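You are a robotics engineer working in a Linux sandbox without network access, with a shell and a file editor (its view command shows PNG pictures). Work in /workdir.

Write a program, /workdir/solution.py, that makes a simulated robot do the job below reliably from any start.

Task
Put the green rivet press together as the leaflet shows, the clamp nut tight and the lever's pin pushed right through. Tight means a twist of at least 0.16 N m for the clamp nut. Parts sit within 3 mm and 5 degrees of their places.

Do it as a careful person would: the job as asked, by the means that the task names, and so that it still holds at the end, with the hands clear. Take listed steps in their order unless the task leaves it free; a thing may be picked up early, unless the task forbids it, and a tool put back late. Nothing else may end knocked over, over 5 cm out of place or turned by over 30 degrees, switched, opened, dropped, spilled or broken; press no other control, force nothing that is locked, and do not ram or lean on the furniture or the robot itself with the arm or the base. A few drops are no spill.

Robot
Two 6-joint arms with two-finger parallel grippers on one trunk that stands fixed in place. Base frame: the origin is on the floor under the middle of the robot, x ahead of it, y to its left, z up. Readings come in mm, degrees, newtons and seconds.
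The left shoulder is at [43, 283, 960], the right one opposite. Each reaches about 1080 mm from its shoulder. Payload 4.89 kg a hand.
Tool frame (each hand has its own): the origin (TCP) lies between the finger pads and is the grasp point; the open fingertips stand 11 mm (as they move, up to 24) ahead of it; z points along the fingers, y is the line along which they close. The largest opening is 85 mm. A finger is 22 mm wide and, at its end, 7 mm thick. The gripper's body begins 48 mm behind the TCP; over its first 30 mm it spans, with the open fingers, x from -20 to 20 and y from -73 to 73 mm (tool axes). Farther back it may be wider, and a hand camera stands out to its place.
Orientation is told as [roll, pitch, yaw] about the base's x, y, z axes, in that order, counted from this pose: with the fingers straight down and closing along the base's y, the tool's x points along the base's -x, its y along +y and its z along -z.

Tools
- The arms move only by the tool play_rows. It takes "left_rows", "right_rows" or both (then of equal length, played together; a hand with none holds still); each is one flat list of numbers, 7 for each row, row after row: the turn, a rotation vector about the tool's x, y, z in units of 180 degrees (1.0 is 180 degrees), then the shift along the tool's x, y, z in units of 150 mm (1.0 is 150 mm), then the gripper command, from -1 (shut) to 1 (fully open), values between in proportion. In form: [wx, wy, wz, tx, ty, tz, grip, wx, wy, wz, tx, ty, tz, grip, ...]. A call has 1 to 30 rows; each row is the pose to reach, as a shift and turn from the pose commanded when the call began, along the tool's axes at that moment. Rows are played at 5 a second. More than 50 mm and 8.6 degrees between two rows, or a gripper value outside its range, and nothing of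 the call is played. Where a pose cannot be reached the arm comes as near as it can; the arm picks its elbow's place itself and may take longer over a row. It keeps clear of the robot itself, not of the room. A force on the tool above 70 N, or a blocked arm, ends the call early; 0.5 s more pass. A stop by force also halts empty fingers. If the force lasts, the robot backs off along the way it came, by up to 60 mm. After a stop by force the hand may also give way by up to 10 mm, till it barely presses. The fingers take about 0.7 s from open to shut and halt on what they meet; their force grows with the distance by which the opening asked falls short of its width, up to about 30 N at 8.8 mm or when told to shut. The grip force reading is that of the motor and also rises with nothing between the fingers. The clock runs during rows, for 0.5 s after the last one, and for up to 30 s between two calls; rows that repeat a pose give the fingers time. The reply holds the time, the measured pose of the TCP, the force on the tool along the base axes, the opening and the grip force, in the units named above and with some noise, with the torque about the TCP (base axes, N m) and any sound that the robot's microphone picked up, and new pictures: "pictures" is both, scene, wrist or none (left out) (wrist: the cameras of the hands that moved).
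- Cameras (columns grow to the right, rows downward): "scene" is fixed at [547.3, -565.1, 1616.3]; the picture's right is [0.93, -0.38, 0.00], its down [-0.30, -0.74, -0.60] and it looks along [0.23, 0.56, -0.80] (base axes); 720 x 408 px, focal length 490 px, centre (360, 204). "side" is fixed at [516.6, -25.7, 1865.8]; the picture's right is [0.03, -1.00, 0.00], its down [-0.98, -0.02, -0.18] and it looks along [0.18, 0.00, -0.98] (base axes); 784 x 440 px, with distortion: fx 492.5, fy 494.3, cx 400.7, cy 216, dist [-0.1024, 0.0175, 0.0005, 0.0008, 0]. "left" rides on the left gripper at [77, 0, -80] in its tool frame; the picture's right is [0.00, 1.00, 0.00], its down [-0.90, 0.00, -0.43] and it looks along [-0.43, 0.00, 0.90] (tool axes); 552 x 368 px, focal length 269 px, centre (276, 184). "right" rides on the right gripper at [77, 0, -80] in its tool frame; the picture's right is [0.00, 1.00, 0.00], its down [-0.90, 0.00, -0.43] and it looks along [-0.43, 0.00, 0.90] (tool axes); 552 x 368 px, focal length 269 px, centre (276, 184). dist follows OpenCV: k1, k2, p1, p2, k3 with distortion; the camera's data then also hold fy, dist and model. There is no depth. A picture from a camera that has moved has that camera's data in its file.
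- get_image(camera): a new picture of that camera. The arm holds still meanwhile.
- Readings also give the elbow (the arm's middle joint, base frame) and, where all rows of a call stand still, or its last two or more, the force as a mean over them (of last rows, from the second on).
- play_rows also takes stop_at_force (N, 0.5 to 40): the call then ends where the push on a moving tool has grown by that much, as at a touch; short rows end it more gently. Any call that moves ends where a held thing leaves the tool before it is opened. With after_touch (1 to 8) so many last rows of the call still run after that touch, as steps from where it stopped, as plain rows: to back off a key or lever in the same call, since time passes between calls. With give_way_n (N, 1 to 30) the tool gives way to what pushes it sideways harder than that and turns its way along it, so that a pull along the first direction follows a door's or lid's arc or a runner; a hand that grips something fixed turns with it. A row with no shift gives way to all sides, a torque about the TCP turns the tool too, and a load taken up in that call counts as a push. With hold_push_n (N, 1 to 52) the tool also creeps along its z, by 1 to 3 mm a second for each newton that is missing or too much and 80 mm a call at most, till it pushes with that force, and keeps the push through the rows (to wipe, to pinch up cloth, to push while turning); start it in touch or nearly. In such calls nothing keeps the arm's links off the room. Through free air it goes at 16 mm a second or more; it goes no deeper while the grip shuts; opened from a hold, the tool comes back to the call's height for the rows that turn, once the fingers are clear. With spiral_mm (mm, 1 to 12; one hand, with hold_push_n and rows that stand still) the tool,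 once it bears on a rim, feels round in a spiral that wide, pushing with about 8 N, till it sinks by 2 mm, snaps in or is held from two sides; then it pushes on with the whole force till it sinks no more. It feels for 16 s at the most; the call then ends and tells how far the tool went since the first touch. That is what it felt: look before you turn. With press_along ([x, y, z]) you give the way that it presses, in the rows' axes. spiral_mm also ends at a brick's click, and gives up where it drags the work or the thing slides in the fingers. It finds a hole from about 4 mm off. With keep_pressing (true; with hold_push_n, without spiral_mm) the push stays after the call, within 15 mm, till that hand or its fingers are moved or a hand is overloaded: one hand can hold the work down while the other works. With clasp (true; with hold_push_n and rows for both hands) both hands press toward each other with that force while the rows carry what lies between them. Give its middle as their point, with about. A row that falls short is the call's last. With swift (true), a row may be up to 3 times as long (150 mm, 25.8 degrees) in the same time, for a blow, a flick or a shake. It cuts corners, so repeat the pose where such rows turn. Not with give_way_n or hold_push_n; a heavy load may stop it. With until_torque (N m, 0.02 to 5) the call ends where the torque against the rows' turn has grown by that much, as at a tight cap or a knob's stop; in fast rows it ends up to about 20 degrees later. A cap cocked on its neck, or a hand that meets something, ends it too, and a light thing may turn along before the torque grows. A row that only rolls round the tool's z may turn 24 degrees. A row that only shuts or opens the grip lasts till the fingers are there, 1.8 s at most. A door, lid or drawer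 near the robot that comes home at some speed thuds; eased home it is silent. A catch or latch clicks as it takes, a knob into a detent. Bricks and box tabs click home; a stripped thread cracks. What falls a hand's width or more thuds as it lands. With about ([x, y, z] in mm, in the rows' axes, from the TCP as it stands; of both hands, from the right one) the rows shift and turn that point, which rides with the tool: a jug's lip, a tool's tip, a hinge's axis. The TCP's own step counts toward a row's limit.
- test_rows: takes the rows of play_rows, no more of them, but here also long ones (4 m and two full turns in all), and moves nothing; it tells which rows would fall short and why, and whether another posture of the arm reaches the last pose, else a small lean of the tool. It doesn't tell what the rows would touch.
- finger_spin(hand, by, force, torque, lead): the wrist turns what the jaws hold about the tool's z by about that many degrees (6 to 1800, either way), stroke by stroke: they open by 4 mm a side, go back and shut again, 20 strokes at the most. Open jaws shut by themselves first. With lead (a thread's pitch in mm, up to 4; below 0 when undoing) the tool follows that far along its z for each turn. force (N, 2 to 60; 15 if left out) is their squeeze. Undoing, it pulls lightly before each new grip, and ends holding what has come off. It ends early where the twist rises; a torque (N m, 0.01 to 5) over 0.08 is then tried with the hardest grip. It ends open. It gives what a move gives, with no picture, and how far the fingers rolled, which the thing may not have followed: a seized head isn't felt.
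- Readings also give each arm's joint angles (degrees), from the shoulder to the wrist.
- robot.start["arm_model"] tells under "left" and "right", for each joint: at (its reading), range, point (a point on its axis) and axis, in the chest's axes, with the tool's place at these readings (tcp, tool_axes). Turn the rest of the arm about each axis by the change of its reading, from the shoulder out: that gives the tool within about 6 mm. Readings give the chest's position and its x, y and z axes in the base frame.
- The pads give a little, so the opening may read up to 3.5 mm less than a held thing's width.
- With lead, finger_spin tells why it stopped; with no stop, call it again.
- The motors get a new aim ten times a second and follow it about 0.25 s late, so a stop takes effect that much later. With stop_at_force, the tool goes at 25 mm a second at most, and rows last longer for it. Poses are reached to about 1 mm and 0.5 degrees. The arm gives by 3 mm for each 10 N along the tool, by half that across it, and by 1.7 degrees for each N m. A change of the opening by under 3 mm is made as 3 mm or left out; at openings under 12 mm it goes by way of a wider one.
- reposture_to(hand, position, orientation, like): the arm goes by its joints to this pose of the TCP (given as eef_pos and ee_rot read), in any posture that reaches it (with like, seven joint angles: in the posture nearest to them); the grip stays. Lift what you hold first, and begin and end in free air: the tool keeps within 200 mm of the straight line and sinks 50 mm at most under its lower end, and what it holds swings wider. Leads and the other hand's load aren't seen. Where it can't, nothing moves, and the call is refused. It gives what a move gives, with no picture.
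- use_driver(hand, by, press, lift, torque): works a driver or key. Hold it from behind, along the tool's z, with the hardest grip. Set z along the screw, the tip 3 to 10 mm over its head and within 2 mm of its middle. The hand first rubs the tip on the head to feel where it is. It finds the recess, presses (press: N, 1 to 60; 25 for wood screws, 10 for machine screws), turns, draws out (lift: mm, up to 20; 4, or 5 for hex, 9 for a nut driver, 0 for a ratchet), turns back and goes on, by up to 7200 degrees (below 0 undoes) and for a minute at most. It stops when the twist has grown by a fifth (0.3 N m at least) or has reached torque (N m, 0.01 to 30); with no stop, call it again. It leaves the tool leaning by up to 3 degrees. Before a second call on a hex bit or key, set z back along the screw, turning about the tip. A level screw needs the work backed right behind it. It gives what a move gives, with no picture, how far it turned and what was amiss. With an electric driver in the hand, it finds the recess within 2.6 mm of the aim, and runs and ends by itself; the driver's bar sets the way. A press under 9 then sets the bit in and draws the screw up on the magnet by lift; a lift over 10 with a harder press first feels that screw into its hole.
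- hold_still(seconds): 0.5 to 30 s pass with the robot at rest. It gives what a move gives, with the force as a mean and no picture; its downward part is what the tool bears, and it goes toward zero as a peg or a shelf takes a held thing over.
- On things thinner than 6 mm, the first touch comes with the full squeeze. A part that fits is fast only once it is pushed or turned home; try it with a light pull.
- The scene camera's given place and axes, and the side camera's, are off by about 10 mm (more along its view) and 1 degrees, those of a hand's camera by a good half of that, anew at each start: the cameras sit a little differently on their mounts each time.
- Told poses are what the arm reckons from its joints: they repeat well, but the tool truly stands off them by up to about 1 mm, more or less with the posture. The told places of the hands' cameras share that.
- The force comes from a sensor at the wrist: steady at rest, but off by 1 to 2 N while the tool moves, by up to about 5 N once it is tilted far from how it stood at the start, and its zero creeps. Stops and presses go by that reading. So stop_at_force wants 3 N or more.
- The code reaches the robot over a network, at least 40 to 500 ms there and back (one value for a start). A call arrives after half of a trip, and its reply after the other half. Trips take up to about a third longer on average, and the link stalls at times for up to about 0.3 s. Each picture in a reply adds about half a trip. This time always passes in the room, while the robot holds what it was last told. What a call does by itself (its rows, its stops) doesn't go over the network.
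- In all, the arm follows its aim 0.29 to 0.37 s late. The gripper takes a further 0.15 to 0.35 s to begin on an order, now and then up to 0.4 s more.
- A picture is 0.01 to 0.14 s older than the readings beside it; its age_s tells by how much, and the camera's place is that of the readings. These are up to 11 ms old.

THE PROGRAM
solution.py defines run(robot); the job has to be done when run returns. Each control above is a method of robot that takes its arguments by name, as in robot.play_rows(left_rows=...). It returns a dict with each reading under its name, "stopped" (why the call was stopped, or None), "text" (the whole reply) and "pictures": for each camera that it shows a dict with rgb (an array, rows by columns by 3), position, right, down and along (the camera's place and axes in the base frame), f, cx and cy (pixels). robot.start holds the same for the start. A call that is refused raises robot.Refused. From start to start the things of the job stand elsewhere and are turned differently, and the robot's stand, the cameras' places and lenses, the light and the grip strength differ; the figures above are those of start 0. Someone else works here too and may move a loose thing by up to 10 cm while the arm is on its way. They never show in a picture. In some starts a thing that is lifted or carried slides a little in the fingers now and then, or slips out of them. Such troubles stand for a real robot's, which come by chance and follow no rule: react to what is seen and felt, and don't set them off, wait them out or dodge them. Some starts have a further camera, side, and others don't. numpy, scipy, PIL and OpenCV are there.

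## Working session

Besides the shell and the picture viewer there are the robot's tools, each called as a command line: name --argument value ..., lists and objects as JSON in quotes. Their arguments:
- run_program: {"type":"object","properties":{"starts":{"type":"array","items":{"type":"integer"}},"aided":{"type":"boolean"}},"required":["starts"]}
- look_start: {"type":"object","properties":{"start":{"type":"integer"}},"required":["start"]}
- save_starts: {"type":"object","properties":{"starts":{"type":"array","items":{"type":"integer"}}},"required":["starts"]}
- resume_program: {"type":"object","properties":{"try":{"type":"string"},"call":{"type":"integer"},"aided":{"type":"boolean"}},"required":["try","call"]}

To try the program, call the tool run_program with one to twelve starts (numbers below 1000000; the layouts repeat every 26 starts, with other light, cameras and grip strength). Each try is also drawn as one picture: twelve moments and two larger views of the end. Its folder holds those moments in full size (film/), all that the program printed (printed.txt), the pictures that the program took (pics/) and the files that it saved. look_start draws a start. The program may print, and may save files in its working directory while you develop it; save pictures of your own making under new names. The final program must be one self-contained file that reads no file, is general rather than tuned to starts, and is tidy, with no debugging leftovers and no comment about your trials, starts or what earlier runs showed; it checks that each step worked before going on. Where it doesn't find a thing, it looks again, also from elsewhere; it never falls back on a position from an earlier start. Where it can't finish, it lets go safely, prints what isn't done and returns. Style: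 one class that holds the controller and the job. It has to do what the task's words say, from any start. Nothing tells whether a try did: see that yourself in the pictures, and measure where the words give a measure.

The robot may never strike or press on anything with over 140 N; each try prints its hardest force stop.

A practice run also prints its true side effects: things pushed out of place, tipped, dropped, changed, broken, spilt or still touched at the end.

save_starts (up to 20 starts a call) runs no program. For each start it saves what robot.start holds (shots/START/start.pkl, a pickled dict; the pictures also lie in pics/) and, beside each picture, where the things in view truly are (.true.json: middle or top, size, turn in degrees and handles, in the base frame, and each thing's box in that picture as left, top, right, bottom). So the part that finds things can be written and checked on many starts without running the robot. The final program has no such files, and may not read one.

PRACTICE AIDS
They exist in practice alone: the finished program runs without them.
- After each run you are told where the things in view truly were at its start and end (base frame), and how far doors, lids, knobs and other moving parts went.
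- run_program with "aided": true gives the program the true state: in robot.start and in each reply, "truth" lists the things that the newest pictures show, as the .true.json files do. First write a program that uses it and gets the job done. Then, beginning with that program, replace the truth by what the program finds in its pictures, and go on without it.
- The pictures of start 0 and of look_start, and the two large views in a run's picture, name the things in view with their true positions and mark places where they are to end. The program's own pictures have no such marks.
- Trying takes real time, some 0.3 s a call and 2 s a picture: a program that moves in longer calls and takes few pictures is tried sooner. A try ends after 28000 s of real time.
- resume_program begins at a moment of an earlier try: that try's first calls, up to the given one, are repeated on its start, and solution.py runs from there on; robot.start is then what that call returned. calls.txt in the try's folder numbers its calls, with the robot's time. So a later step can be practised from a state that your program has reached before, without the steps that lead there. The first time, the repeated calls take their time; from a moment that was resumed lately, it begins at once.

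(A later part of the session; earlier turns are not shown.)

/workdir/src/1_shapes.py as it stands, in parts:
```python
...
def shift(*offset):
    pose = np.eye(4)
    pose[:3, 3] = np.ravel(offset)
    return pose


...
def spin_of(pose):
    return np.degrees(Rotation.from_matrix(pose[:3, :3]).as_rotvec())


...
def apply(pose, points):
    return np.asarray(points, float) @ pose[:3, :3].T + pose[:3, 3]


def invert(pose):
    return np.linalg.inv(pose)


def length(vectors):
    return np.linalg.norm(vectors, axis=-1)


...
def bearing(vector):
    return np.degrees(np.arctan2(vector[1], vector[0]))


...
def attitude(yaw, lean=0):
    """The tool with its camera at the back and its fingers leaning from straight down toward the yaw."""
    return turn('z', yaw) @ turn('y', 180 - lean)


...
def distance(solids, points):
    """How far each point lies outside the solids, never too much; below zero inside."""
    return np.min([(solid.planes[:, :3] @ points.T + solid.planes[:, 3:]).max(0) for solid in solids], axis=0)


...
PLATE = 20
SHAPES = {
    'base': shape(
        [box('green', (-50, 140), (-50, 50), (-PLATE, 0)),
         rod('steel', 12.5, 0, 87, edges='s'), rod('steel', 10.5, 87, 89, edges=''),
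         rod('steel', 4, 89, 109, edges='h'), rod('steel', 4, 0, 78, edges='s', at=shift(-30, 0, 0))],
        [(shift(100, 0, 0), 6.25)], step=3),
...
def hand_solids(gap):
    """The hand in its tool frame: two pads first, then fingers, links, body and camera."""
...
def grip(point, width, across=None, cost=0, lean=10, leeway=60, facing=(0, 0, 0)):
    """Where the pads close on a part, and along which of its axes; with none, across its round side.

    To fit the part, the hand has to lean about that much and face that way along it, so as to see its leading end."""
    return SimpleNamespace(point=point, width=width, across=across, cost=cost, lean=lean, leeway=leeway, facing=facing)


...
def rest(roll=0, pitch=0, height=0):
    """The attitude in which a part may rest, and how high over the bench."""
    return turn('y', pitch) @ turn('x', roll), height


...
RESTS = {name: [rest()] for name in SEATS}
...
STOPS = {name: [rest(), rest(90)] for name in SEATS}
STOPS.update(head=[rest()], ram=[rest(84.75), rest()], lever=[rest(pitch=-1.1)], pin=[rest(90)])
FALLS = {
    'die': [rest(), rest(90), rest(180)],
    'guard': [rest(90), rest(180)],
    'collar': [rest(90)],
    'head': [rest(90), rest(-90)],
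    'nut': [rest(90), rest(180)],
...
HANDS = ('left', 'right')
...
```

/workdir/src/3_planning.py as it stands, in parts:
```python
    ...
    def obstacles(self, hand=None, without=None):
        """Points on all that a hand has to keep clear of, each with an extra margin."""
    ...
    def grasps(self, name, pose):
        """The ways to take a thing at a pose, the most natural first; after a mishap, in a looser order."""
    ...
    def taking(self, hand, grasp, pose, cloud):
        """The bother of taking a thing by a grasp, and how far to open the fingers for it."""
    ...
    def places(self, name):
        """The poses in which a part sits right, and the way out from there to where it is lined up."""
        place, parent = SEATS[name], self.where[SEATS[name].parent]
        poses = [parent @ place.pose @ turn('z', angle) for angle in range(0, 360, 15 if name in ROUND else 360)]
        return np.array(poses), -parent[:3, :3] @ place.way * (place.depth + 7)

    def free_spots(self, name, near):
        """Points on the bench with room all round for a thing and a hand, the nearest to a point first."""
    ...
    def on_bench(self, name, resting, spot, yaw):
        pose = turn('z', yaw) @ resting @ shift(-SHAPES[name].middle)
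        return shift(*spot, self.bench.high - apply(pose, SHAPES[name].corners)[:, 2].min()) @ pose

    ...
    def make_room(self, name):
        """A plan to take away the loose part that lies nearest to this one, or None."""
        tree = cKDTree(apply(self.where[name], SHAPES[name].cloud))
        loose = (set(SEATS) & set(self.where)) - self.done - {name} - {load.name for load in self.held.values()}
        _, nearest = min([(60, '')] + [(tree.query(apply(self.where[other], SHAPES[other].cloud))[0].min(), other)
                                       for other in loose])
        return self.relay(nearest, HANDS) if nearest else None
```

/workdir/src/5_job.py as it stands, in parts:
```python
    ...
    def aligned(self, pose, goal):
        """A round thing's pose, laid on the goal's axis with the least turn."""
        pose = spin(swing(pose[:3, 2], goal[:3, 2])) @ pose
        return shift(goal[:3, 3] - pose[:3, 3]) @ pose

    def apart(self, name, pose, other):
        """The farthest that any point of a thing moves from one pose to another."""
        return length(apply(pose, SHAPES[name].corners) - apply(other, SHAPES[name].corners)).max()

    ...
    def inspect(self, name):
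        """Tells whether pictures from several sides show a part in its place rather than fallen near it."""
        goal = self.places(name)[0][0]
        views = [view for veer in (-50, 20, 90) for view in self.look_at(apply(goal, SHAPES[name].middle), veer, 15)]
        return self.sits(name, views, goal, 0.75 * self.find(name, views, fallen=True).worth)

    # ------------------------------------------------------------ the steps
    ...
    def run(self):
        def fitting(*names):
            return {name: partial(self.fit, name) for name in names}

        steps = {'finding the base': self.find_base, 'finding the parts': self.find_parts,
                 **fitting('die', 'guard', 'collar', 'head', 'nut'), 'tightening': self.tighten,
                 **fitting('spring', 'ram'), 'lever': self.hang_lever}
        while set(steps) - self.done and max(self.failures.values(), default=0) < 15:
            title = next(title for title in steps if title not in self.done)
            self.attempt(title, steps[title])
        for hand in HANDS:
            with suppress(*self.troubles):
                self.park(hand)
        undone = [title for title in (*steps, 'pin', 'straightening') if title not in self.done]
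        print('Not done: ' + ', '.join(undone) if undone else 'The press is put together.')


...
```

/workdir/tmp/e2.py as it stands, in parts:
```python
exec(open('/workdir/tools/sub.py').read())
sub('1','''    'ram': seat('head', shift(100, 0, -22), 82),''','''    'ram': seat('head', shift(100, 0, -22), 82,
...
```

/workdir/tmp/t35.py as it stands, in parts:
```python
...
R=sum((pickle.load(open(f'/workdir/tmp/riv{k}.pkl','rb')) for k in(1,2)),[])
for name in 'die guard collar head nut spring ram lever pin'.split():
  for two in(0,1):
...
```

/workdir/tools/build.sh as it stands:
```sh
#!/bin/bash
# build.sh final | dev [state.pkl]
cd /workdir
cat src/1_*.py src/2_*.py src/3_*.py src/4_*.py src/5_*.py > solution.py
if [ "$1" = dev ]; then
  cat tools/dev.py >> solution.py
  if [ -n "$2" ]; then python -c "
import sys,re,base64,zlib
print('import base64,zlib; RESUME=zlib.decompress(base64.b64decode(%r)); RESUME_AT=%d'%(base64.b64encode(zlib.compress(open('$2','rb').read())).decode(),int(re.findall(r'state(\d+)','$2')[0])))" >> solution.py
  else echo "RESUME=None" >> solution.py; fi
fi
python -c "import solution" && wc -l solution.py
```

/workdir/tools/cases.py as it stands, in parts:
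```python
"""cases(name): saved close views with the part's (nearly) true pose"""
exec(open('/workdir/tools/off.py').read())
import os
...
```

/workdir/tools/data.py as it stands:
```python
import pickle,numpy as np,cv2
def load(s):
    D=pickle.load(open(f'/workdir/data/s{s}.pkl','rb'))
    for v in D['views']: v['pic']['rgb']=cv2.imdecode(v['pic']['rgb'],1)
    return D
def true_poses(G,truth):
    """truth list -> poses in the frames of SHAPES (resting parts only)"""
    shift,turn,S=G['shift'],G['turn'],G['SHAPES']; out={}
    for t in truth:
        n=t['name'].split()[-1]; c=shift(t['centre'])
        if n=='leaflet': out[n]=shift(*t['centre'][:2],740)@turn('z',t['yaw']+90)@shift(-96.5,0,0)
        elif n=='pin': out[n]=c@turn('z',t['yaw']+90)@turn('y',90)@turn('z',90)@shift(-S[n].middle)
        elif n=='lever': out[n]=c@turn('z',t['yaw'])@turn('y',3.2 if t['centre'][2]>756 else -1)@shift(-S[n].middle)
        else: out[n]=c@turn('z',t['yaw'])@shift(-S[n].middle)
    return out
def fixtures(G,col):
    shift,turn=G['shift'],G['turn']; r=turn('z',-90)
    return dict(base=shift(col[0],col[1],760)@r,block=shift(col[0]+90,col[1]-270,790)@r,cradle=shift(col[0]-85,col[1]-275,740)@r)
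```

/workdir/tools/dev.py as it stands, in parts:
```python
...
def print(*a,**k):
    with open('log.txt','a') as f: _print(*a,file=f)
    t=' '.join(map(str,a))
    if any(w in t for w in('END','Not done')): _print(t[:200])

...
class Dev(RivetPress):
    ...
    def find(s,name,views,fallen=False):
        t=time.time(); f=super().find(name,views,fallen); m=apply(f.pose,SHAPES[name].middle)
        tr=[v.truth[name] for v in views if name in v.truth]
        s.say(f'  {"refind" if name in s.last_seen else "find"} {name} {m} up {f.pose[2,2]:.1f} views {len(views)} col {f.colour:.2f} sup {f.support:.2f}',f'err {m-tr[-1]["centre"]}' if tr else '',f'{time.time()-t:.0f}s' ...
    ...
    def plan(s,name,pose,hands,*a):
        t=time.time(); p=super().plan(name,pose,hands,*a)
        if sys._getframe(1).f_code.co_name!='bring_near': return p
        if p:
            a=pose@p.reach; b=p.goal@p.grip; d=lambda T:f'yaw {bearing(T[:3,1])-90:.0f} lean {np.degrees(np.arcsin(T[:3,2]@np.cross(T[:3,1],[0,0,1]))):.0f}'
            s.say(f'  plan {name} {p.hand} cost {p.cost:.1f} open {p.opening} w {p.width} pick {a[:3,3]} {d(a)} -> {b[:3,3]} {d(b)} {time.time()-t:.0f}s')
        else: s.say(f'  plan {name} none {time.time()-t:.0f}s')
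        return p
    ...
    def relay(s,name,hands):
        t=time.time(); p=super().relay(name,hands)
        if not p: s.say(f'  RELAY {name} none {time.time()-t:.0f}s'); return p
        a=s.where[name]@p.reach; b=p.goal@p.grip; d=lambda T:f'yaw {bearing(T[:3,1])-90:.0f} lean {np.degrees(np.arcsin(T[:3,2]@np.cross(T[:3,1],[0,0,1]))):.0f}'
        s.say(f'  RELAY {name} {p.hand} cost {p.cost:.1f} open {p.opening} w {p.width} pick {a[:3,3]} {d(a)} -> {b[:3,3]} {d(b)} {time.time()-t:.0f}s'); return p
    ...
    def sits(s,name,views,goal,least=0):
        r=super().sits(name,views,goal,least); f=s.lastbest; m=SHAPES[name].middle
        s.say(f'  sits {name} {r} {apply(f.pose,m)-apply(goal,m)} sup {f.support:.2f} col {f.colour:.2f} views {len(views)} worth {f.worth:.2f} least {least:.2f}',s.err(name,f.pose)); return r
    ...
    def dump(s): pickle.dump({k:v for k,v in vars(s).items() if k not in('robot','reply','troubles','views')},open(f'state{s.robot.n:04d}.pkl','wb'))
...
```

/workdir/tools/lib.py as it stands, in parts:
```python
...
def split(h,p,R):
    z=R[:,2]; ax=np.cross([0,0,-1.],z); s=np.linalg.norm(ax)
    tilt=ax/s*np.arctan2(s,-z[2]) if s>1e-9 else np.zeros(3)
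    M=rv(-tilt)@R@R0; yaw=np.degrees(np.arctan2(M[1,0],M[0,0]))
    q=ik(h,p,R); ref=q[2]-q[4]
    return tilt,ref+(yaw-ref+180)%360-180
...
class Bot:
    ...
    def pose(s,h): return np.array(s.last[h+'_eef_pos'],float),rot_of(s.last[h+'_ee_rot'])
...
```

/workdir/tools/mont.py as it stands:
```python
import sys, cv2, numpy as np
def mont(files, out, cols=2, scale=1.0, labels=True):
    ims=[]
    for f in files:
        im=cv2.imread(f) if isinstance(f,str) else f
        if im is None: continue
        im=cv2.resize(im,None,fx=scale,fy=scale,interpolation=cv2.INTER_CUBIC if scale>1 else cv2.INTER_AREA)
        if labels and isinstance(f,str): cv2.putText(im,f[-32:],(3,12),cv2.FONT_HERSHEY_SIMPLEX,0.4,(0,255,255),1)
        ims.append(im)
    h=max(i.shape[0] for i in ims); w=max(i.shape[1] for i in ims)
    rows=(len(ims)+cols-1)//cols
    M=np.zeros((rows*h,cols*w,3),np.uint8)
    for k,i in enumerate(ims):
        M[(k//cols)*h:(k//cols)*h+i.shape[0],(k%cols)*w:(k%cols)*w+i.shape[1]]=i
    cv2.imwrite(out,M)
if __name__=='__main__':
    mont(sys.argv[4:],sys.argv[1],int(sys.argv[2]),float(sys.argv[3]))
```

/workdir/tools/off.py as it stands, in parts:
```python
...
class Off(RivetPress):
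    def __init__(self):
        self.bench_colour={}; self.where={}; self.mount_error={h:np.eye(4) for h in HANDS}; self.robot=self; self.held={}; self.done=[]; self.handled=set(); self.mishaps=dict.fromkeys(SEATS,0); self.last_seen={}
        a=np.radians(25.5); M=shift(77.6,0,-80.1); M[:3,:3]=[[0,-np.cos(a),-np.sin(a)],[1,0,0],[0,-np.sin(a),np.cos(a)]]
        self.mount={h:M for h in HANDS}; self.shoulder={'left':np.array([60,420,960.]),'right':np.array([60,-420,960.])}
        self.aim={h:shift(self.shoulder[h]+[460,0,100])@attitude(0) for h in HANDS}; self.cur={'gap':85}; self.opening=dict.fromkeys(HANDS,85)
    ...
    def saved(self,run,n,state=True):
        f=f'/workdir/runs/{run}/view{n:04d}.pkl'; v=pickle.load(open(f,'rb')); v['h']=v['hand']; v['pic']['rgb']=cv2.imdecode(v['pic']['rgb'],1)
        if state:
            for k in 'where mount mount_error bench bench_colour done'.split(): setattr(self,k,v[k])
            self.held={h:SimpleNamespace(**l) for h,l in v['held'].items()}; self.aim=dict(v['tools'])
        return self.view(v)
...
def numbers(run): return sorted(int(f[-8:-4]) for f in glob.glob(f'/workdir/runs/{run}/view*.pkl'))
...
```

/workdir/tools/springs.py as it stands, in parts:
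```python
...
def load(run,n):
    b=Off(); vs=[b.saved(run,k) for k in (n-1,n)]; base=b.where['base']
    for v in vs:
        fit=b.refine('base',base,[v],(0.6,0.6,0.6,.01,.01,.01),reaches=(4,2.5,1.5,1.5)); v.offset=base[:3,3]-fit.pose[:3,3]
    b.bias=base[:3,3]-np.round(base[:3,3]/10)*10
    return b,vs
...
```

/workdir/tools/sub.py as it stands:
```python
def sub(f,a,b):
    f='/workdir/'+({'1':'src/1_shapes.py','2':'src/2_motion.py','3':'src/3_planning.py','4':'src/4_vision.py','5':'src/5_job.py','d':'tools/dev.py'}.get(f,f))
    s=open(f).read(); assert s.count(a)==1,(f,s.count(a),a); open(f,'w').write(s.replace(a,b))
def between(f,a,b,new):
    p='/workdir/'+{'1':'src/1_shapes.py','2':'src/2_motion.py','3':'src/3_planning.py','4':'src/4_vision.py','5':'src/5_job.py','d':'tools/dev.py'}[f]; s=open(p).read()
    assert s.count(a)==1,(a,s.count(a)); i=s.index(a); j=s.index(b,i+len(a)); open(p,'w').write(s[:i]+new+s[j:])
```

View /workdir/runs/043_start26/film.png

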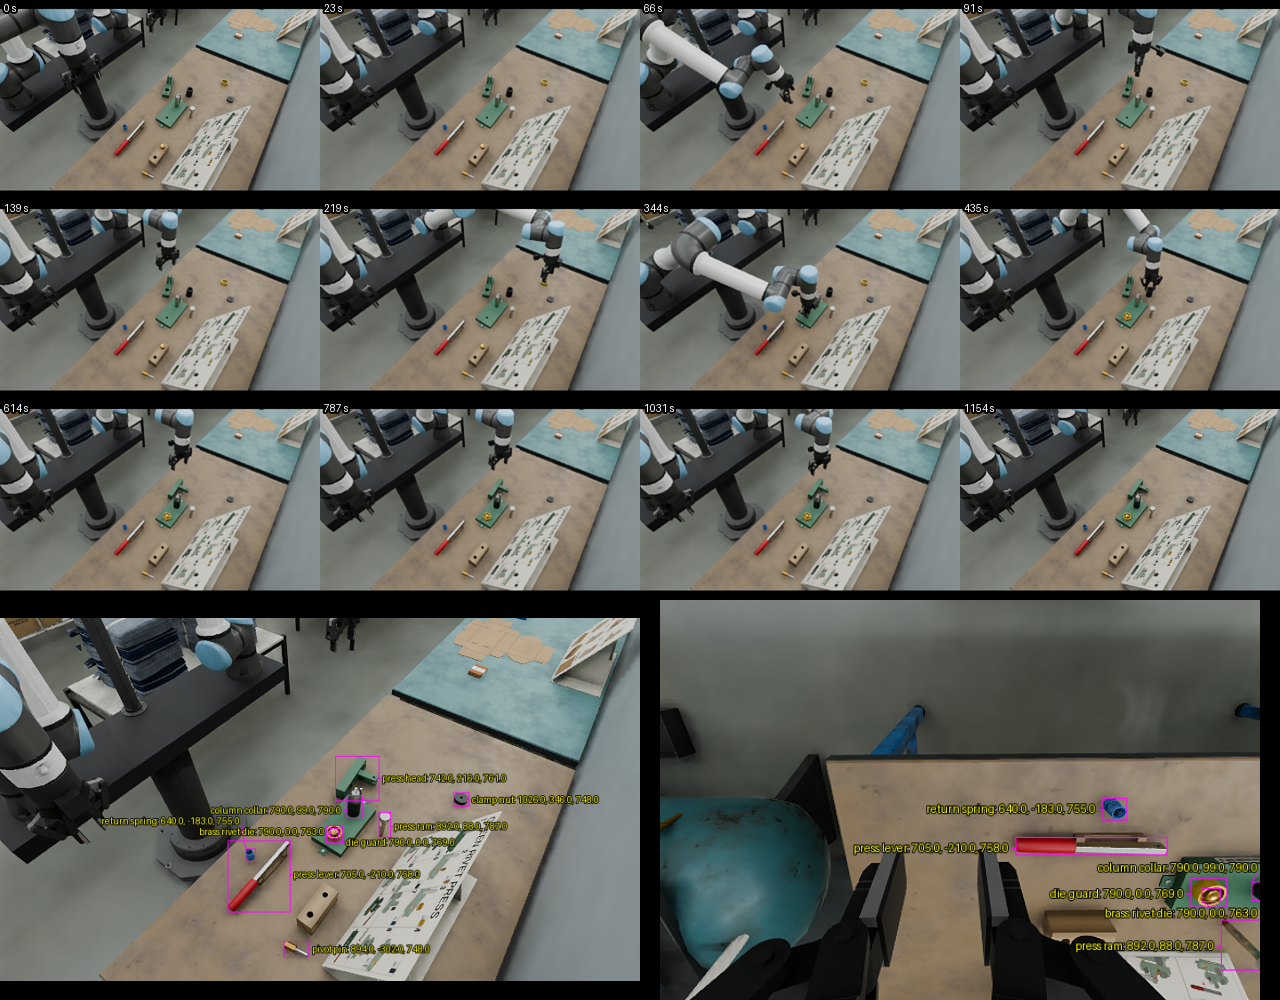

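```bash
cd /workdir && export OMP_NUM_THREADS=1 OPENBLAS_NUM_THREADS=1 && cat tools/cases.py | head -40; cat > /tmp/d.py <<'EOF'
exec(open('/workdir/tools/off.py').read())
b=Off(); run='043_start26'
ns=[n for n in numbers(run) if 214<n<222]
vs=[b.saved(run,n) for n in ns]
st=pickle.load(open(f'/workdir/runs/{run}/state0223.pkl','rb')); b.shoulder=st['shoulder']; b.done=st['done']; b.handled=st['handled']
f=b.find('head',vs,True); print(f.pose, f.support)
b.where['head']=f.pose
pickle.dump(f.pose,open('/tmp/headpose.pkl','wb'))
cloud=b.obstacles(without='head')
print(b.free_spots('head',b.places('head')[0][0][:3,3]*[.8,.5,0]))
for g in b.grasps('head',f.pose):
    t=f.pose@g.reach
    own = apply(invert(g.reach), SHAPES['head'].cloud)
    print(g.width,round(g.cost,1),t[:3,3],t[:3,2].round(2),'own',round(distance(hand_solids(round(g.width))[4:], own).min(),1),[b.taking(h,g,f.pose,cloud) for h in HANDS], 'down',round(g.grip[2,2],2))
EOF
python /tmp/d.py
```

```text
"""cases(name): saved close views with the part's (nearly) true pose"""
exec(open('/workdir/tools/off.py').read())
import os
def all_runs(): return sorted(os.path.basename(r) for r in glob.glob('/workdir/runs/0*') if int(os.path.basename(r)[:3])>=24 and glob.glob(r+'/view*'))
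def meta(run):
    f=f'/workdir/tmp/meta_{run}.pkl'
    if not os.path.exists(f):
        out=[]
        for n in numbers(run):
            v=pickle.load(open(f'/workdir/runs/{run}/view{n:04d}.pkl','rb')); v['pos']=np.array(v['pic']['position']); del v['pic']; v['n']=n; out.append(v)
        pickle.dump(out,open(f,'wb'))
    return pickle.load(open(f,'rb'))
MID={'die':(0,0,17),'spring':(0,0,15),'nut':(0,0,8),'ram':(0,0,47),'guard':(0,0,9),'collar':(0,0,30),'pin':(0,0,3),'lever':(103,0,0),'head':(39,0,46.25)}
def true_tilt(name,P): return np.degrees(np.arccos(np.clip(P[2,2],-1,1)))
def cases(name,far=300,runs=None):
    out=[]
    for run in runs or all_runs():
        last=None
        for v in meta(run):
            t=(v['truth'] or {}).get(name)
            if t is None or v['bench'] is None or 'leaflet' not in v['where'] or not np.any(v['mount_error']['left']!=np.eye(4)): continue
            c=np.array(t['centre']); held=[(h,l) for h,l in v['held'].items() if l['name']==name]
            if held:
                h,l=held[0]; key=(l['reach'].tobytes(),l['origin'].tobytes())
                if key!=last: planned=l['trusted']
                last=key; T=v['tools'][h]; P=T@invert(planned); kept=abs(true_tilt(name,P)-t['tilt'])<1.3
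                if not kept:
                    a=min(np.arange(-40,40,.25),key=lambda a:abs(true_tilt(name,spin(T[:3,1]*a)@P)-t['tilt'])+abs(a)*.01+ (0 if name in ROUND else 0)+.1*length(apply(about(apply(T,(0,0,18)),spin(T[:3,1]*a))@P,MID[name])-c))
                    P=spin(T[:3,1]*a)@P
                kind='own' if h==v['hand'] else 'side'; plan=T@invert(planned)
            else:
                if name not in v['where']: continue
                P=v['where'][name]; kind='rest'; kept=True; plan=P; h=None
                if length(apply(P,MID[name])-c)>4 or abs(true_tilt(name,P)-t['tilt'])>2: continue
                if name in ROUND and t['tilt']==0: P=np.eye(4)
                if name in ROUND and t['tilt'] not in(0,90): continue
            P=shift(c-apply(P,MID[name]))@P
            if length(v['pos']-c)<far: out.append(SimpleNamespace(run=run,n=v['n'],kind=kind,kept=kept,pose=P,plan=plan,hand=h,dist=length(v['pos']-c)))
    return out
def open_case(c):
[[ -0.1   0.    1.  699.9]
 [  1.    0.    0.1 171.8]
 [ -0.    1.   -0.  761.3]
 [  0.    0.    0.    1. ]] 0.8318835429905651
[array([670, 300]), array([760, 300]), array([850, 300]), array([670, 390]), array([760, 390]), array([850, 390])]
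22 2.0 [773.4 243.8 779.9] [-0.2 -0.  -1. ] own 17.3 [(inf, 31), (inf, 31)] down -0.17
22 2.0 [766.8 243.1 779.9] [ 0.2  0.  -1. ] own 14.3 [(np.float64(0.6011004475131645), 40), (inf, 31)] down 0.18
22 2.2 [773.6 243.9 781.3] [-0.2 -0.  -1. ] own 18.8 [(inf, 31), (inf, 31)] down -0.17
22 2.2 [766.5 243.  781.3] [ 0.2  0.  -1. ] own 15.8 [(np.float64(0.5966226393353137), 40), (inf, 31)] down 0.18
22 2.2 [775.1 244.  780.2] [-0.3 -0.  -1. ] own 17.0 [(inf, 31), (inf, 31)] down -0.26
22 2.2 [765.  242.9 780.2] [ 0.3  0.  -1. ] own 12.6 [(np.float64(0.6032544321079729), 40), (inf, 31)] down 0.26
22 2.5 [775.5 244.1 781.6] [-0.3 -0.  -1. ] own 18.5 [(inf, 31), (inf, 31)] down -0.26
22 2.5 [764.6 242.8 781.6] [ 0.3  0.  -1. ] own 14.1 [(np.float64(0.5966880316407266), 40), (inf, 31)] down 0.26
22 2.5 [770.1 243.5 778.8] [-0. -0. -1.] own 18.2 [(inf, 31), (inf, 31)] down 0.0
22 2.5 [777.  244.3 780.3] [-0.3 -0.  -0.9] own 16.8 [(inf, 31), (inf, 31)] down -0.34
22 2.5 [770.1 243.5 778.8] [ 0.  0. -1.] own 18.2 [(np.float64(0.5964151576784102), 40), (inf, 31)] down 0.0
22 2.5 [763.2 242.6 780.3] [ 0.3  0.  -0.9] own 10.9 [(np.float64(0.6052778341968832), 40), (np.float64(2.060552823675789), 40)] down 0.34
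22 2.7 [770.1 243.5 780.3] [-0. -0. -1.] own 19.7 [(inf, 31), (inf, 31)] down 0.0
22 2.7 [777.5 244.3 781.7] [-0.3 -0.  -0.9] own 18.3 [(inf, 31), (inf, 31)] down -0.34
22 2.7 [770.1 243.5 780.3] [ 0.  0. -1.] own 19.7 [(np.float64(0.5964151576784102), 40), (inf, 31)] down 0.0
22 2.7 [762.7 242.6 781.7] [ 0.3  0.  -0.9] own 12.1 [(np.float64(0.5967210748511917), 40), (np.float64(2.038614594425371), 40)] down 0.34
22 2.9 [773.9 243.9 782.8] [-0.2 -0.  -1. ] own 20.3 [(inf, 31), (inf, 31)] down -0.17
22 2.9 [766.3 243.  782.8] [ 0.2  0.  -1. ] own 17.3 [(np.float64(0.5966243103872558), 40), (inf, 31)] down 0.18
22 3.0 [780.8 244.7 779.9] [-0.5 -0.1 -0.9] own 16.7 [(inf, 31), (inf, 31)] down -0.5
22 3.0 [766.8 243.1 779.9] [ 0.2  0.  -1. ] own 14.3 [(inf, 31), (inf, 31)] down 0.18
22 3.0 [759.4 242.2 779.9] [ 0.5  0.1 -0.9] own 7.2 [(np.float64(0.6094752076329631), 40), (np.float64(0.6237401744292608), 40)] down 0.5
22 3.0 [773.4 243.8 779.9] [-0.2 -0.  -1. ] own 17.3 [(np.float64(0.6006169550081409), 40), (inf, 31)] down -0.17
22 3.1 [775.9 244.1 783.1] [-0.3 -0.  -1. ] own 20.0 [(inf, 31), (inf, 31)] down -0.26
22 3.1 [764.3 242.8 783.1] [ 0.3  0.  -1. ] own 15.6 [(np.float64(0.5966906826727316), 40), (inf, 31)] down 0.26
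22 3.2 [781.6 244.8 781.2] [-0.5 -0.1 -0.9] own 18.2 [(inf, 31), (inf, 31)] down -0.5
22 3.2 [766.5 243.  781.3] [ 0.2  0.  -1. ] own 15.8 [(inf, 31), (inf, 31)] down 0.18
22 3.2 [758.6 242.1 781.2] [ 0.5  0.1 -0.9] own 8.0 [(np.float64(0.5966717889629636), 40), (np.float64(0.6109598255787736), 40)] down 0.5
22 3.2 [773.6 243.9 781.3] [-0.2 -0.  -1. ] own 18.8 [(np.float64(0.5961363261194593), 40), (inf, 31)] down -0.17
22 3.4 [770.1 243.5 781.8] [-0. -0. -1.] own 21.2 [(inf, 31), (inf, 31)] down 0.0
22 3.4 [778.  244.4 783.1] [-0.3 -0.  -0.9] own 19.8 [(inf, 31), (inf, 31)] down -0.34
22 3.4 [770.1 243.5 781.8] [ 0.  0. -1.] own 21.2 [(np.float64(0.5964151576784102), 40), (inf, 31)] down 0.0
22 3.4 [762.2 242.5 783.1] [ 0.3  0.  -0.9] own 13.4 [(np.float64(0.5967247511195234), 40), (np.float64(2.0253734329182587), 40)] down 0.34
22 3.5 [784.6 245.1 778.6] [-0.6 -0.1 -0.8] own 17.1 [(inf, 31), (inf, 31)] down -0.64
22 3.5 [763.2 242.6 780.3] [ 0.3  0.  -0.9] own 10.9 [(inf, 31), (np.float64(2.484787615219986), 40)] down 0.34
22 3.5 [755.6 241.8 778.6] [ 0.6  0.1 -0.8] own 3.0 [(np.float64(0.6146688893737026), 40), (np.float64(0.6273616156763628), 40)] down 0.64
22 3.5 [777.  244.3 780.3] [-0.3 -0.  -0.9] own 16.8 [(np.float64(0.6043836873260113), 40), (inf, 31)] down -0.34
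22 3.7 [785.6 245.3 779.7] [-0.6 -0.1 -0.8] own 18.6 [(inf, 31), (inf, 31)] down -0.64
22 3.7 [762.7 242.6 781.7] [ 0.3  0.  -0.9] own 12.1 [(inf, 31), (np.float64(2.462732671683291), 40)] down 0.34
22 3.7 [754.6 241.7 779.7] [ 0.6  0.1 -0.8] own 3.2 [(np.float64(0.600241123668546), 40), (np.float64(0.6129621794971156), 40)] down 0.64
22 3.7 [777.5 244.3 781.7] [-0.3 -0.  -0.9] own 18.3 [(np.float64(0.5958215086096954), 40), (inf, 31)] down -0.34
22 3.8 [786.4 245.4 777.6] [-0.7 -0.1 -0.7] own 17.4 [(inf, 31), (inf, 31)] down -0.71
22 3.8 [753.7 241.6 777.6] [ 0.7  0.1 -0.7] own -1.0 [(inf, 85), (inf, 85)] down 0.71
22 3.9 [782.3 244.9 782.5] [-0.5 -0.1 -0.9] own 19.7 [(inf, 31), (inf, 31)] down -0.5
22 3.9 [766.3 243.  782.8] [ 0.2  0.  -1. ] own 17.3 [(inf, 31), (inf, 31)] down 0.18
22 3.9 [757.9 242.  782.5] [ 0.5  0.1 -0.9] own 8.9 [(np.float64(0.5966774198280518), 40), (np.float64(0.6109885738953391), 40)] down 0.5
22 3.9 [773.9 243.9 782.8] [-0.2 -0.  -1. ] own 20.3 [(np.float64(0.5961351757342921), 40), (inf, 31)] down -0.17
22 4.0 [787.5 245.5 778.7] [-0.7 -0.1 -0.7] own 18.9 [(inf, 31), (inf, 31)] down -0.71
22 4.0 [752.7 241.4 778.7] [ 0.7  0.1 -0.7] own -1.0 [(inf, 85), (inf, 85)] down 0.71
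22 4.0 [759.4 242.2 779.9] [ 0.5  0.1 -0.9] own 7.2 [(inf, 31), (np.float64(1.0522686504368541), 40)] down 0.5
22 4.0 [780.8 244.7 779.9] [-0.5 -0.1 -0.9] own 16.7 [(np.float64(0.6359079557142787), 40), (inf, 31)] down -0.5
22 4.0 [774.1 243.9 784.3] [-0.2 -0.  -1. ] own 21.8 [(inf, 31), (inf, 31)] down -0.17
22 4.0 [766.  243.  784.3] [ 0.2  0.  -1. ] own 18.2 [(np.float64(0.5966259833244661), 40), (inf, 31)] down 0.18
22 4.2 [758.6 242.1 781.2] [ 0.5  0.1 -0.9] own 8.0 [(inf, 31), (np.float64(1.0393106947130515), 40)] down 0.5
22 4.2 [781.6 244.8 781.2] [-0.5 -0.1 -0.9] own 18.2 [(np.float64(0.6701242208624352), 40), (inf, 31)] down -0.5
22 4.3 [776.3 244.2 784.5] [-0.3 -0.  -1. ] own 21.5 [(inf, 31), (inf, 31)] down -0.26
22 4.3 [763.9 242.7 784.5] [ 0.3  0.  -1. ] own 16.1 [(np.float64(0.5966933383071842), 40), (inf, 31)] down 0.26
22 4.4 [786.5 245.4 780.9] [-0.6 -0.1 -0.8] own 20.1 [(inf, 31), (inf, 31)] down -0.64
22 4.4 [762.2 242.5 783.1] [ 0.3  0.  -0.9] own 13.4 [(inf, 31), (np.float64(2.449374682380461), 40)] down 0.34
22 4.4 [753.6 241.5 780.9] [ 0.6  0.1 -0.8] own 3.2 [(np.float64(0.5982607883968123), 40), (np.float64(0.6110102552455488), 40)] down 0.64
22 4.4 [778.  244.4 783.1] [-0.3 -0.  -0.9] own 19.8 [(np.float64(0.5958197601110291), 40), (inf, 31)] down -0.34
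22 4.5 [770.1 243.5 783.3] [-0. -0. -1.] own 22.7 [(inf, 31), (inf, 31)] down 0.0
22 4.5 [778.5 244.4 784.5] [-0.3 -0.  -0.9] own 21.3 [(inf, 31), (inf, 31)] down -0.34
22 4.5 [770.1 243.5 783.3] [ 0.  0. -1.] own 22.7 [(np.float64(0.5964151576784102), 40), (inf, 31)] down 0.0
22 4.5 [761.6 242.5 784.5] [ 0.3  0.  -0.9] own 14.2 [(np.float64(0.5967284361027388), 40), (np.float64(2.0122690495170064), 40)] down 0.34
22 4.7 [788.5 245.6 779.7] [-0.7 -0.1 -0.7] own 20.4 [(inf, 31), (inf, 31)] down -0.71
22 4.7 [751.6 241.3 779.7] [ 0.7  0.1 -0.7] own -1.0 [(inf, 85), (inf, 85)] down 0.71
22 4.8 [753.7 241.6 777.6] [ 0.7  0.1 -0.7] own -1.0 [(inf, 85), (inf, 85)] down 0.71
22 4.8 [786.4 245.4 777.6] [-0.7 -0.1 -0.7] own 17.4 [(inf, 31), (inf, 31)] down -0.71
22 4.9 [757.9 242.  782.5] [ 0.5  0.1 -0.9] own 8.9 [(inf, 31), (np.float64(1.0391615672682528), 40)] down 0.5
22 4.9 [782.3 244.9 782.5] [-0.5 -0.1 -0.9] own 19.7 [(np.float64(0.7172377406765565), 40), (inf, 31)] down -0.5
22 5.0 [752.7 241.4 778.7] [ 0.7  0.1 -0.7] own -1.0 [(inf, 85), (inf, 85)] down 0.71
22 5.0 [787.5 245.5 778.7] [-0.7 -0.1 -0.7] own 18.9 [(inf, 31), (inf, 31)] down -0.71
22 5.0 [783.  245.  783.8] [-0.5 -0.1 -0.9] own 21.2 [(inf, 31), (inf, 31)] down -0.5
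22 5.0 [766.  243.  784.3] [ 0.2  0.  -1. ] own 18.2 [(inf, 31), (inf, 31)] down 0.18
22 5.0 [757.1 241.9 783.8] [ 0.5  0.1 -0.9] own 10.0 [(np.float64(0.5966830715617305), 40), (np.float64(0.6110173908088674), 40)] down 0.5
22 5.0 [774.1 243.9 784.3] [-0.2 -0.  -1. ] own 21.8 [(np.float64(0.5961340265038173), 40), (inf, 31)] down -0.17
22 5.5 [787.5 245.5 782. ] [-0.6 -0.1 -0.8] own 21.6 [(inf, 31), (inf, 31)] down -0.64
22 5.5 [761.6 242.5 784.5] [ 0.3  0.  -0.9] own 14.2 [(inf, 31), (np.float64(2.436153357535508), 40)] down 0.34
22 5.5 [752.7 241.4 782. ] [ 0.6  0.1 -0.8] own 3.2 [(np.float64(0.5964623179772155), 40), (np.float64(0.6092402775771385), 40)] down 0.64
22 5.5 [778.5 244.4 784.5] [-0.3 -0.  -0.9] own 21.3 [(np.float64(0.5958180148959009), 40), (inf, 31)] down -0.34
22 5.7 [751.6 241.3 779.7] [ 0.7  0.1 -0.7] own -1.0 [(inf, 85), (inf, 85)] down 0.71
22 5.7 [788.5 245.6 779.7] [-0.7 -0.1 -0.7] own 20.4 [(inf, 31), (inf, 31)] down -0.71
22 5.8 [789.6 245.7 780.8] [-0.7 -0.1 -0.7] own 21.9 [(inf, 31), (inf, 31)] down -0.71
22 5.8 [750.6 241.2 780.8] [ 0.7  0.1 -0.7] own -1.0 [(inf, 85), (inf, 85)] down 0.71
22 6.0 [757.1 241.9 783.8] [ 0.5  0.1 -0.9] own 10.0 [(inf, 31), (np.float64(1.039012239018438), 40)] down 0.5
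22 6.0 [783.  245.  783.8] [-0.5 -0.1 -0.9] own 21.2 [(np.float64(0.7644391641554544), 40), (inf, 31)] down -0.5
22 6.8 [750.6 241.2 780.8] [ 0.7  0.1 -0.7] own -1.0 [(inf, 85), (inf, 85)] down 0.71
22 6.8 [789.6 245.7 780.8] [-0.7 -0.1 -0.7] own 21.9 [(inf, 31), (inf, 31)] down -0.71
```

```bash
cd /workdir && export OMP_NUM_THREADS=1 OPENBLAS_NUM_THREADS=1 && cat > tools/falls.py <<'EOF'
"""planning coverage for fallen parts: falls.py seed count names..."""
exec(open('/workdir/tools/off.py').read())
import copy
rng=np.random.default_rng(int(sys.argv[1])); count=int(sys.argv[2]); names=sys.argv[3:]
ORDER='die guard collar head nut spring ram lever pin'.split()
def state_for(run,name):
    need=set(ORDER[:min(ORDER.index(name),7)])|{'finding the parts'}
    for f in sorted(glob.glob(f'/workdir/runs/{run}/state*.pkl')):
        st=pickle.load(open(f,'rb'))
        if need<=set(st['done']): return st
runs=['043_start%d'%s for s in (33,30,32,40,41,42,43,44,45)]
for name in names:
    for k,(resting,height) in enumerate(FALLS[name]+RESTS[name][:1]):
        if height>30: continue
        res=[]
        for i in range(count):
            run=runs[rng.integers(len(runs))]; b=Off(); vars(b).update(copy.deepcopy(state_for(run,name))); b.robot=b
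            b.aim={h:shift(b.shoulder[h]+[460,0,100])@attitude(0) for h in HANDS}
            goal=b.places(name)[0][0]; origin=b.where.pop(name)
            while True:
                spot=origin[:2,3]+rng.random()*(goal-origin)[:2,3]+rng.normal(size=2)*50; yaw=rng.uniform(0,360)
                P=b.on_bench(name,resting,spot,yaw); on=''
                if distance(SHAPES['base'].solids,apply(invert(b.where['base']),np.array([[*spot,b.bench.high+10]])))[0]<-8: P=shift(0,0,PLATE+.01)@P; on='P'
                pts=apply(P,SHAPES[name].cloud)
                if all(distance(SHAPES[o].solids,apply(invert(Q),pts)).min()>0 for o,Q in b.where.items()) and distance([b.bench],pts*[1,1,.5]).max()<0: break
            b.where[name]=P; hands=HANDS
            if name in('lever','pin'):
                handle = apply(b.places('lever')[0][0], (200, 0, 0))
                hp=sorted(HANDS, key=lambda hand: length(handle - b.shoulder[hand]) - length(b.where['base'][:3, 3] - b.shoulder[hand]))
                hands=[hp[name=='pin']]
            t=time.time(); chain=''; ok=False
            for _ in range(6):
                if name=='lever' and abs(b.where[name][2,1])>.26:
                    Q=b.where[name]; b.where[name]=b.on_bench(name,RESTS[name][0][0],apply(Q,SHAPES[name].middle)[:2],bearing(Q[:3,0])); chain+='o'; continue
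                if b.plan(name,b.where[name],hands): ok=True; break
                p=b.relay(name,hands) or b.make_room(name)
                if not p: break
                chain+='r' if p.name==name else 'm'; b.where[p.name]=p.goal
            res.append(f"{'ok' if ok else 'FAIL'}{on}:{chain}({time.time()-t:.0f}s)"+('' if ok else f"[{run[-2:]} {spot.round()} rel {(spot-b.where['base'][:2,3]).round()} z->{bearing(P[:3,2]):.0f}]"))
        print(name,spin_of(resting).round(),' '.join(res),flush=True)
EOF
(timeout 560 python tools/falls.py 0 10 die guard collar head > /tmp/f1.txt 2>&1 &) ; timeout 560 python tools/falls.py 0 10 nut spring ram lever pin > /tmp/f2.txt 2>&1; sleep 5; cat /tmp/f1.txt /tmp/f2.txt
```

```text
die [0. 0. 0.] ok:(5s) ok:(7s) ok:(11s) ok:(11s) ok:(8s) okP:(15s) ok:(8s) okP:(9s) ok:(8s) ok:(10s)
die [90.  0.  0.] ok:mr(9s) ok:r(3s) FAIL:m(4s)[41 [ 933. -164.] rel [ 143. -264.] z->-108] ok:r(3s) FAIL:(1s)[45 [ 984. -140.] rel [ 144. -289.] z->-102] ok:r(2s) ok:r(4s) ok:(1s) okP:r(22s) ok:r(2s)
die [180.   0.   0.] ok:r(9s) ok:r(7s) ok:r(8s) ok:r(9s) okP:r(12s) ok:mr(19s) okP:r(14s) okP:r(9s) ok:r(10s) ok:r(7s)
guard [90.  0.  0.] ok:(1s) ok:r(3s) okP:r(2s) okP:(2s) ok:(1s) FAIL:(1s)[45 [1001.  401.] rel [161. 252.] z->93] ok:(1s) okP:(1s) ok:(1s) FAIL:(1s)[44 [991.  21.] rel [201.  21.] z->85]
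guard [180.   0.   0.] ok:mr(21s) ok:r(10s) ok:r(5s) ok:r(4s) ok:r(6s) ok:r(7s) ok:r(5s) ok:r(5s) ok:r(4s) ok:r(5s)
guard [0. 0. 0.] ok:(7s) okP:(13s) okP:(13s) ok:(19s) ok:(8s) ok:(16s) ok:(9s) ok:(15s) ok:(4s) okP:(13s)
collar [90.  0.  0.] ok:(1s) ok:(1s) ok:r(3s) ok:(1s) ok:(1s) ok:(1s) ok:r(3s) ok:(1s) ok:(0s) ok:(1s)
collar [0. 0. 0.] okP:(5s) ok:(7s) ok:(3s) okP:(8s) ok:(6s) ok:(3s) ok:(3s) ok:(4s) ok:(7s) ok:(4s)
nut [90.  0.  0.] ok:(0s) FAIL:(1s)[42 [866. 150.] rel [76. 50.] z->106] ok:r(3s) ok:(0s) ok:(0s) ok:(1s) ok:r(1s) ok:(0s) FAILP:(2s)[33 [820.  71.] rel [ 29. -28.] z->-134] ok:(0s)
nut [180.   0.   0.] ok:r(12s) ok:r(5s) ok:r(9s) ok:r(7s) ok:r(7s) ok:r(9s) ok:r(6s) ok:r(6s) ok:r(6s) okP:mr(20s)
nut [0. 0. 0.] ok:(4s) ok:(5s) okP:(7s) FAILP:(30s)[40 [815. -30.] rel [ 25. -31.] z->0] ok:(3s) ok:(3s) okP:(6s) ok:(4s) ok:(4s) ok:(10s)
spring [90.  0.  0.] ok:r(4s) ok:r(2s) FAILP:(3s)[45 [876.  23.] rel [  37. -127.] z->50] ok:(1s) ok:r(4s) ok:r(2s) ok:(1s) ok:r(2s) FAIL:(1s)[33 [1087. -149.] rel [ 296. -249.] z->85] ok:r(3s)
spring [0. 0. 0.] okP:(10s) ok:(2s) ok:(3s) ok:(2s) ok:(6s) ok:(3s) ok:(5s) ok:(6s) ok:(3s) ok:(2s)
ram [85.  0.  0.] ok:r(3s) FAILP:(2s)[43 [761.  45.] rel [-28.  -5.] z->94] ok:(2s) ok:(1s) ok:r(1s) ok:(1s) ok:r(2s) ok:r(2s) ok:(1s) ok:(1s)
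ram [180.   0.   0.] ok:r(6s) ok:r(4s) ok:r(2s) okP:r(6s) ok:r(5s) ok:r(5s) ok:r(4s) ok:r(5s) ok:r(7s) ok:r(4s)
ram [0. 0. 0.] ok:(6s) okP:(10s) ok:(10s) ok:(4s) okP:(11s) ok:(7s) ok:(9s) ok:(23s) ok:(14s) ok:(5s)
lever [90. -2.  2.] ok:o(0s) ok:or(6s) FAIL:o(3s)[30 [915. -67.] rel [  75. -117.] z->152] ok:o(0s) ok:o(0s) FAILP:o(6s)[41 [766.  33.] rel [-25. -67.] z->130] ok:or(5s) ok:o(0s) ok:o(0s) FAILP:o(6s)[40 [827. -40.] rel [ 37. -40.] z->-178]
lever [ 0. -1.  0.] ok:(0s) okP:r(3s) ok:(0s) ok:(0s) okP:r(7s) ok:(0s) ok:(0s) ok:r(2s) ok:r(4s) FAILP:(6s)[30 [805.   8.] rel [-35. -42.] z->-89]
```

```bash
cd /workdir && export OMP_NUM_THREADS=1 OPENBLAS_NUM_THREADS=1 && cat > /tmp/e.py <<'EOF'
exec(open('/workdir/tools/sub.py').read())
sub('1', """STOPS.update(head=[rest()], ram=[rest(84.75), rest()], lever=[rest(pitch=-1.1)], pin=[rest(90)])""",
"""STOPS.update(head=[rest(), rest(90), rest(90, 180)], ram=[rest(84.75), rest()], lever=[rest(pitch=-1.1)],
             pin=[rest(90)])""")
EOF
python /tmp/e.py; (timeout 500 python tools/falls.py 0 14 head > /tmp/f1.txt 2>&1 &) ; timeout 500 python tools/falls.py 0 14 pin > /tmp/f2.txt 2>&1; sleep 45; cat /tmp/f1.txt /tmp/f2.txt; grep -l . runs/*/log.txt | while read f; do grep -H -A3 'left the tool\|has slipped out' $f | grep 'LOSE' | cut -c1-150; done
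```

```text
head [90.  0.  0.] ok:rr(5s) ok:r(1s) ok:r(1s) ok:r(1s) ok:rr(3s) ok:r(0s) ok:r(0s) ok:r(1s) ok:rr(3s) ok:rr(3s) ok:r(1s) ok:r(0s) ok:rr(2s) ok:rr(3s)
head [-90.  -0.  -0.] ok:r(1s) ok:r(0s) ok:rr(2s) ok:r(0s) ok:r(0s) ok:r(1s) ok:r(1s) ok:rr(3s) ok:rr(4s) ok:r(1s) ok:rr(3s) ok:r(1s) ok:r(1s) ok:rr(3s)
head [0. 0. 0.] ok:(0s) ok:(0s) ok:(0s) ok:(0s) ok:(1s) ok:(0s) ok:(0s) ok:(0s) ok:(0s) ok:r(1s) ok:(1s) ok:(0s) ok:(0s) ok:(0s)
pin [0. 0. 0.] FAIL:(28s)[44 [ 797. -334.] rel [   7. -334.] z->0] FAILP:(35s)[42 [749.  18.] rel [-40. -83.] z->0] ok:r(18s) ok:r(9s) ok:r(12s) FAILP:(31s)[43 [755.  -7.] rel [-35. -57.] z->0] FAIL:(33s)[43 [ 812. -217.] rel [  23. -268.] z->0] FAIL:(21s)[40 [ 861. -158.] rel [  72. -159.] z->0] FAIL:(23s)[43 [ 851. -143.] rel [  61. -193.] z->0] ok:r(10s) FAILP:(36s)[40 [ 754. -118.] rel [ -36. -119.] z->0] ok:r(16s) ok:r(21s) ok:r(14s)
pin [90.  0.  0.] ok:r(6s) ok:r(4s) ok:r(4s) FAILP:(3s)[45 [864. 125.] rel [ 24. -24.] z->-116] ok:(1s) ok:r(6s) ok:(0s) ok:r(5s) FAILP:(4s)[32 [824. -21.] rel [ 33. -71.] z->-3] ok:(1s) FAILP:(5s)[41 [777.  44.] rel [-14. -55.] z->43] ok:r(4s) ok:r(4s) ok:(0s)
runs/025_start5/log.txt-[190 489s]   LOSE collar err [  1.  -10.2  45.2] true [638.0, -22.0, 770.0] yaw 153 tilt 0
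runs/031_start1/log.txt-[207 622s]   LOSE head err [  57.4 -120.4  111.4] true [730.0, 240.0, 831.0] yaw -90 tilt 0
runs/031_start1/log.txt-[438 1239s]   LOSE ram err [ 11.7 135.3 121.2] true [818.0, -294.0, 832.0] yaw -124 tilt 0
runs/034_start1/log.txt-[439 1246s]   LOSE ram err [ 12.2 134.9 120.6] true [818.0, -294.0, 832.0] yaw -124 tilt 0
runs/034_start1/log.txt-[475 1360s]   LOSE lever err [-23.9 530.4   4.4] true [754.0, -260.0, 802.0] yaw -90 tilt 4
runs/034_start1/log.txt-[492 1402s]   LOSE ram err [-0.9 -3.9 45.5] true [787.0, -120.0, 750.0] yaw -91 tilt 84
runs/035_start1/log.txt-[437 1241s]   LOSE ram err [ 1.1 -0.2 45.7] true [818.0, -293.0, 787.0] yaw -122 tilt 0
runs/035_start1/log.txt-[467 1324s]   LOSE ram err [  1.1  17.8 121.7] true [818.0, -293.0, 832.0] yaw -122 tilt 0
runs/035_start1/log.txt-[501 1425s]   LOSE lever err [ 2.7  3.1 42.4] true [753.0, -263.0, 761.0] yaw -89 tilt 65
runs/035_start1/log.txt-[663 1893s]   LOSE ram err [  31.2 -141.3   91.8] true [702.0, -31.0, 798.0] yaw 47 tilt 73
runs/038_start9/log.txt-[456 1083s]   LOSE lever err [ -1.1   1.8 136.2] true [754.0, -266.0, 796.0] yaw 100 tilt 2
runs/038_start9/log.txt-[480 1163s]   LOSE lever err [-0.3  0.3 89.6] true [759.0, -266.0, 797.0] yaw 101 tilt 1
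runs/038_start9/log.txt-[504 1244s]   LOSE lever err [ 0.3  0.7 79.5] true [763.0, -266.0, 796.0] yaw 100 tilt 1
runs/039_start15/log.txt-[89 285s]   LOSE die err [-68.2 128.9  -1.2] true [880.0, -170.0, 838.0] yaw -90 tilt 0
runs/041_start27/log.txt-[509 1377s]   LOSE lever err [-0.7 -1.  45.8] true [755.0, -259.0, 758.0] yaw -90 tilt 3
runs/042_start37/log.txt-[132 446s]   LOSE guard err [-0.4  1.  45.8] true [661.0, 247.0, 749.0] yaw -79 tilt 0
runs/043_start32/log.txt-[486 1250s]   LOSE lever err [-4.7  4.4 45.2] true [725.0, -325.0, 751.0] yaw 73 tilt 9
runs/043_start45/log.txt-[429 1248s]   LOSE ram err [ 1.1 -0.7 45.8] true [690.0, 22.0, 787.0] yaw -59 tilt 0
```

```bash
cd /workdir && export OMP_NUM_THREADS=1 OPENBLAS_NUM_THREADS=1 && cat > /tmp/e.py <<'EOF'
exec(open('/workdir/tools/sub.py').read())
sub('5', """        return self.sits(name, views, goal, 0.75 * self.find(name, views, fallen=True).worth)
""", """        rival = self.find(name, views, fallen=True)
        elsewhere = self.apart(name, rival.pose, self.aligned(rival.pose, goal)) > 3
        return self.sits(name, views, goal, 0.75 * rival.worth * elsewhere)
""")
EOF
python /tmp/e.py; tools/build.sh dev runs/043_start26/state0213.pkl; sed -n 208,216p runs/043_start26/calls.txt | cut -c1-150
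```

```text
1750 solution.py
208 515.1 s get_image
209 518.3 s play_rows
210 520.4 s play_rows
211 522.9 s play_rows
212 525.4 s play_rows
213 526.3 s play_rows
214 527.8 s play_rows
215 528.9 s play_rows
216 534.5 s play_rows
```

resume_program --try "043_start26" --call 213 --aided true

```text
start 26: the program ran to its end; ended at 1741 s after 565 calls; force stops 0; side effects: none; picture: runs/044_start26/film.png
truly, at the start (base frame, mm): brass rivet die middle [880.0, -170.0, 793.0], turned -90.0 degrees; die guard middle [939.0, 460.0, 749.0], turned 9.0 degrees; column collar middle [800.0, 231.0, 770.0], turned -59.0 degrees; press head middle [663.0, 202.0, 786.0], turned 111.0 degrees; return spring middle [640.0, -183.0, 755.0], turned 106.0 degrees; press ram middle [892.0, 88.0, 787.0], turned -140.0 degrees; press lever middle [705.0, -210.0, 758.0], turned -90.0 degrees; pivot pin middle [894.0, -302.0, 748.0], turned -79.0 degrees; clamp nut middle [1026.0, 346.0, 748.0], turned 59.0 degrees
truly, at the end (base frame, mm): brass rivet die middle [790.0, 0.0, 763.0], turned -120.0 degrees; die guard middle [790.0, 0.0, 769.0], turned -6.0 degrees; column collar middle [790.0, 100.0, 790.0], turned -89.0 degrees; press head middle [790.0, 61.0, 866.0], turned -90.0 degrees; return spring middle [790.0, 0.0, 864.0], turned -165.0 degrees; press ram middle [790.0, 1.0, 844.0], turned 145.0 degrees; press lever middle [790.0, -65.0, 898.0], turned -90.0 degrees; pivot pin middle [779.0, 37.0, 901.0], turned -90.0 degrees; clamp nut middle [790.0, 100.0, 858.0], turned 36.0 degrees
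[778 1741s] END cpu 190
```

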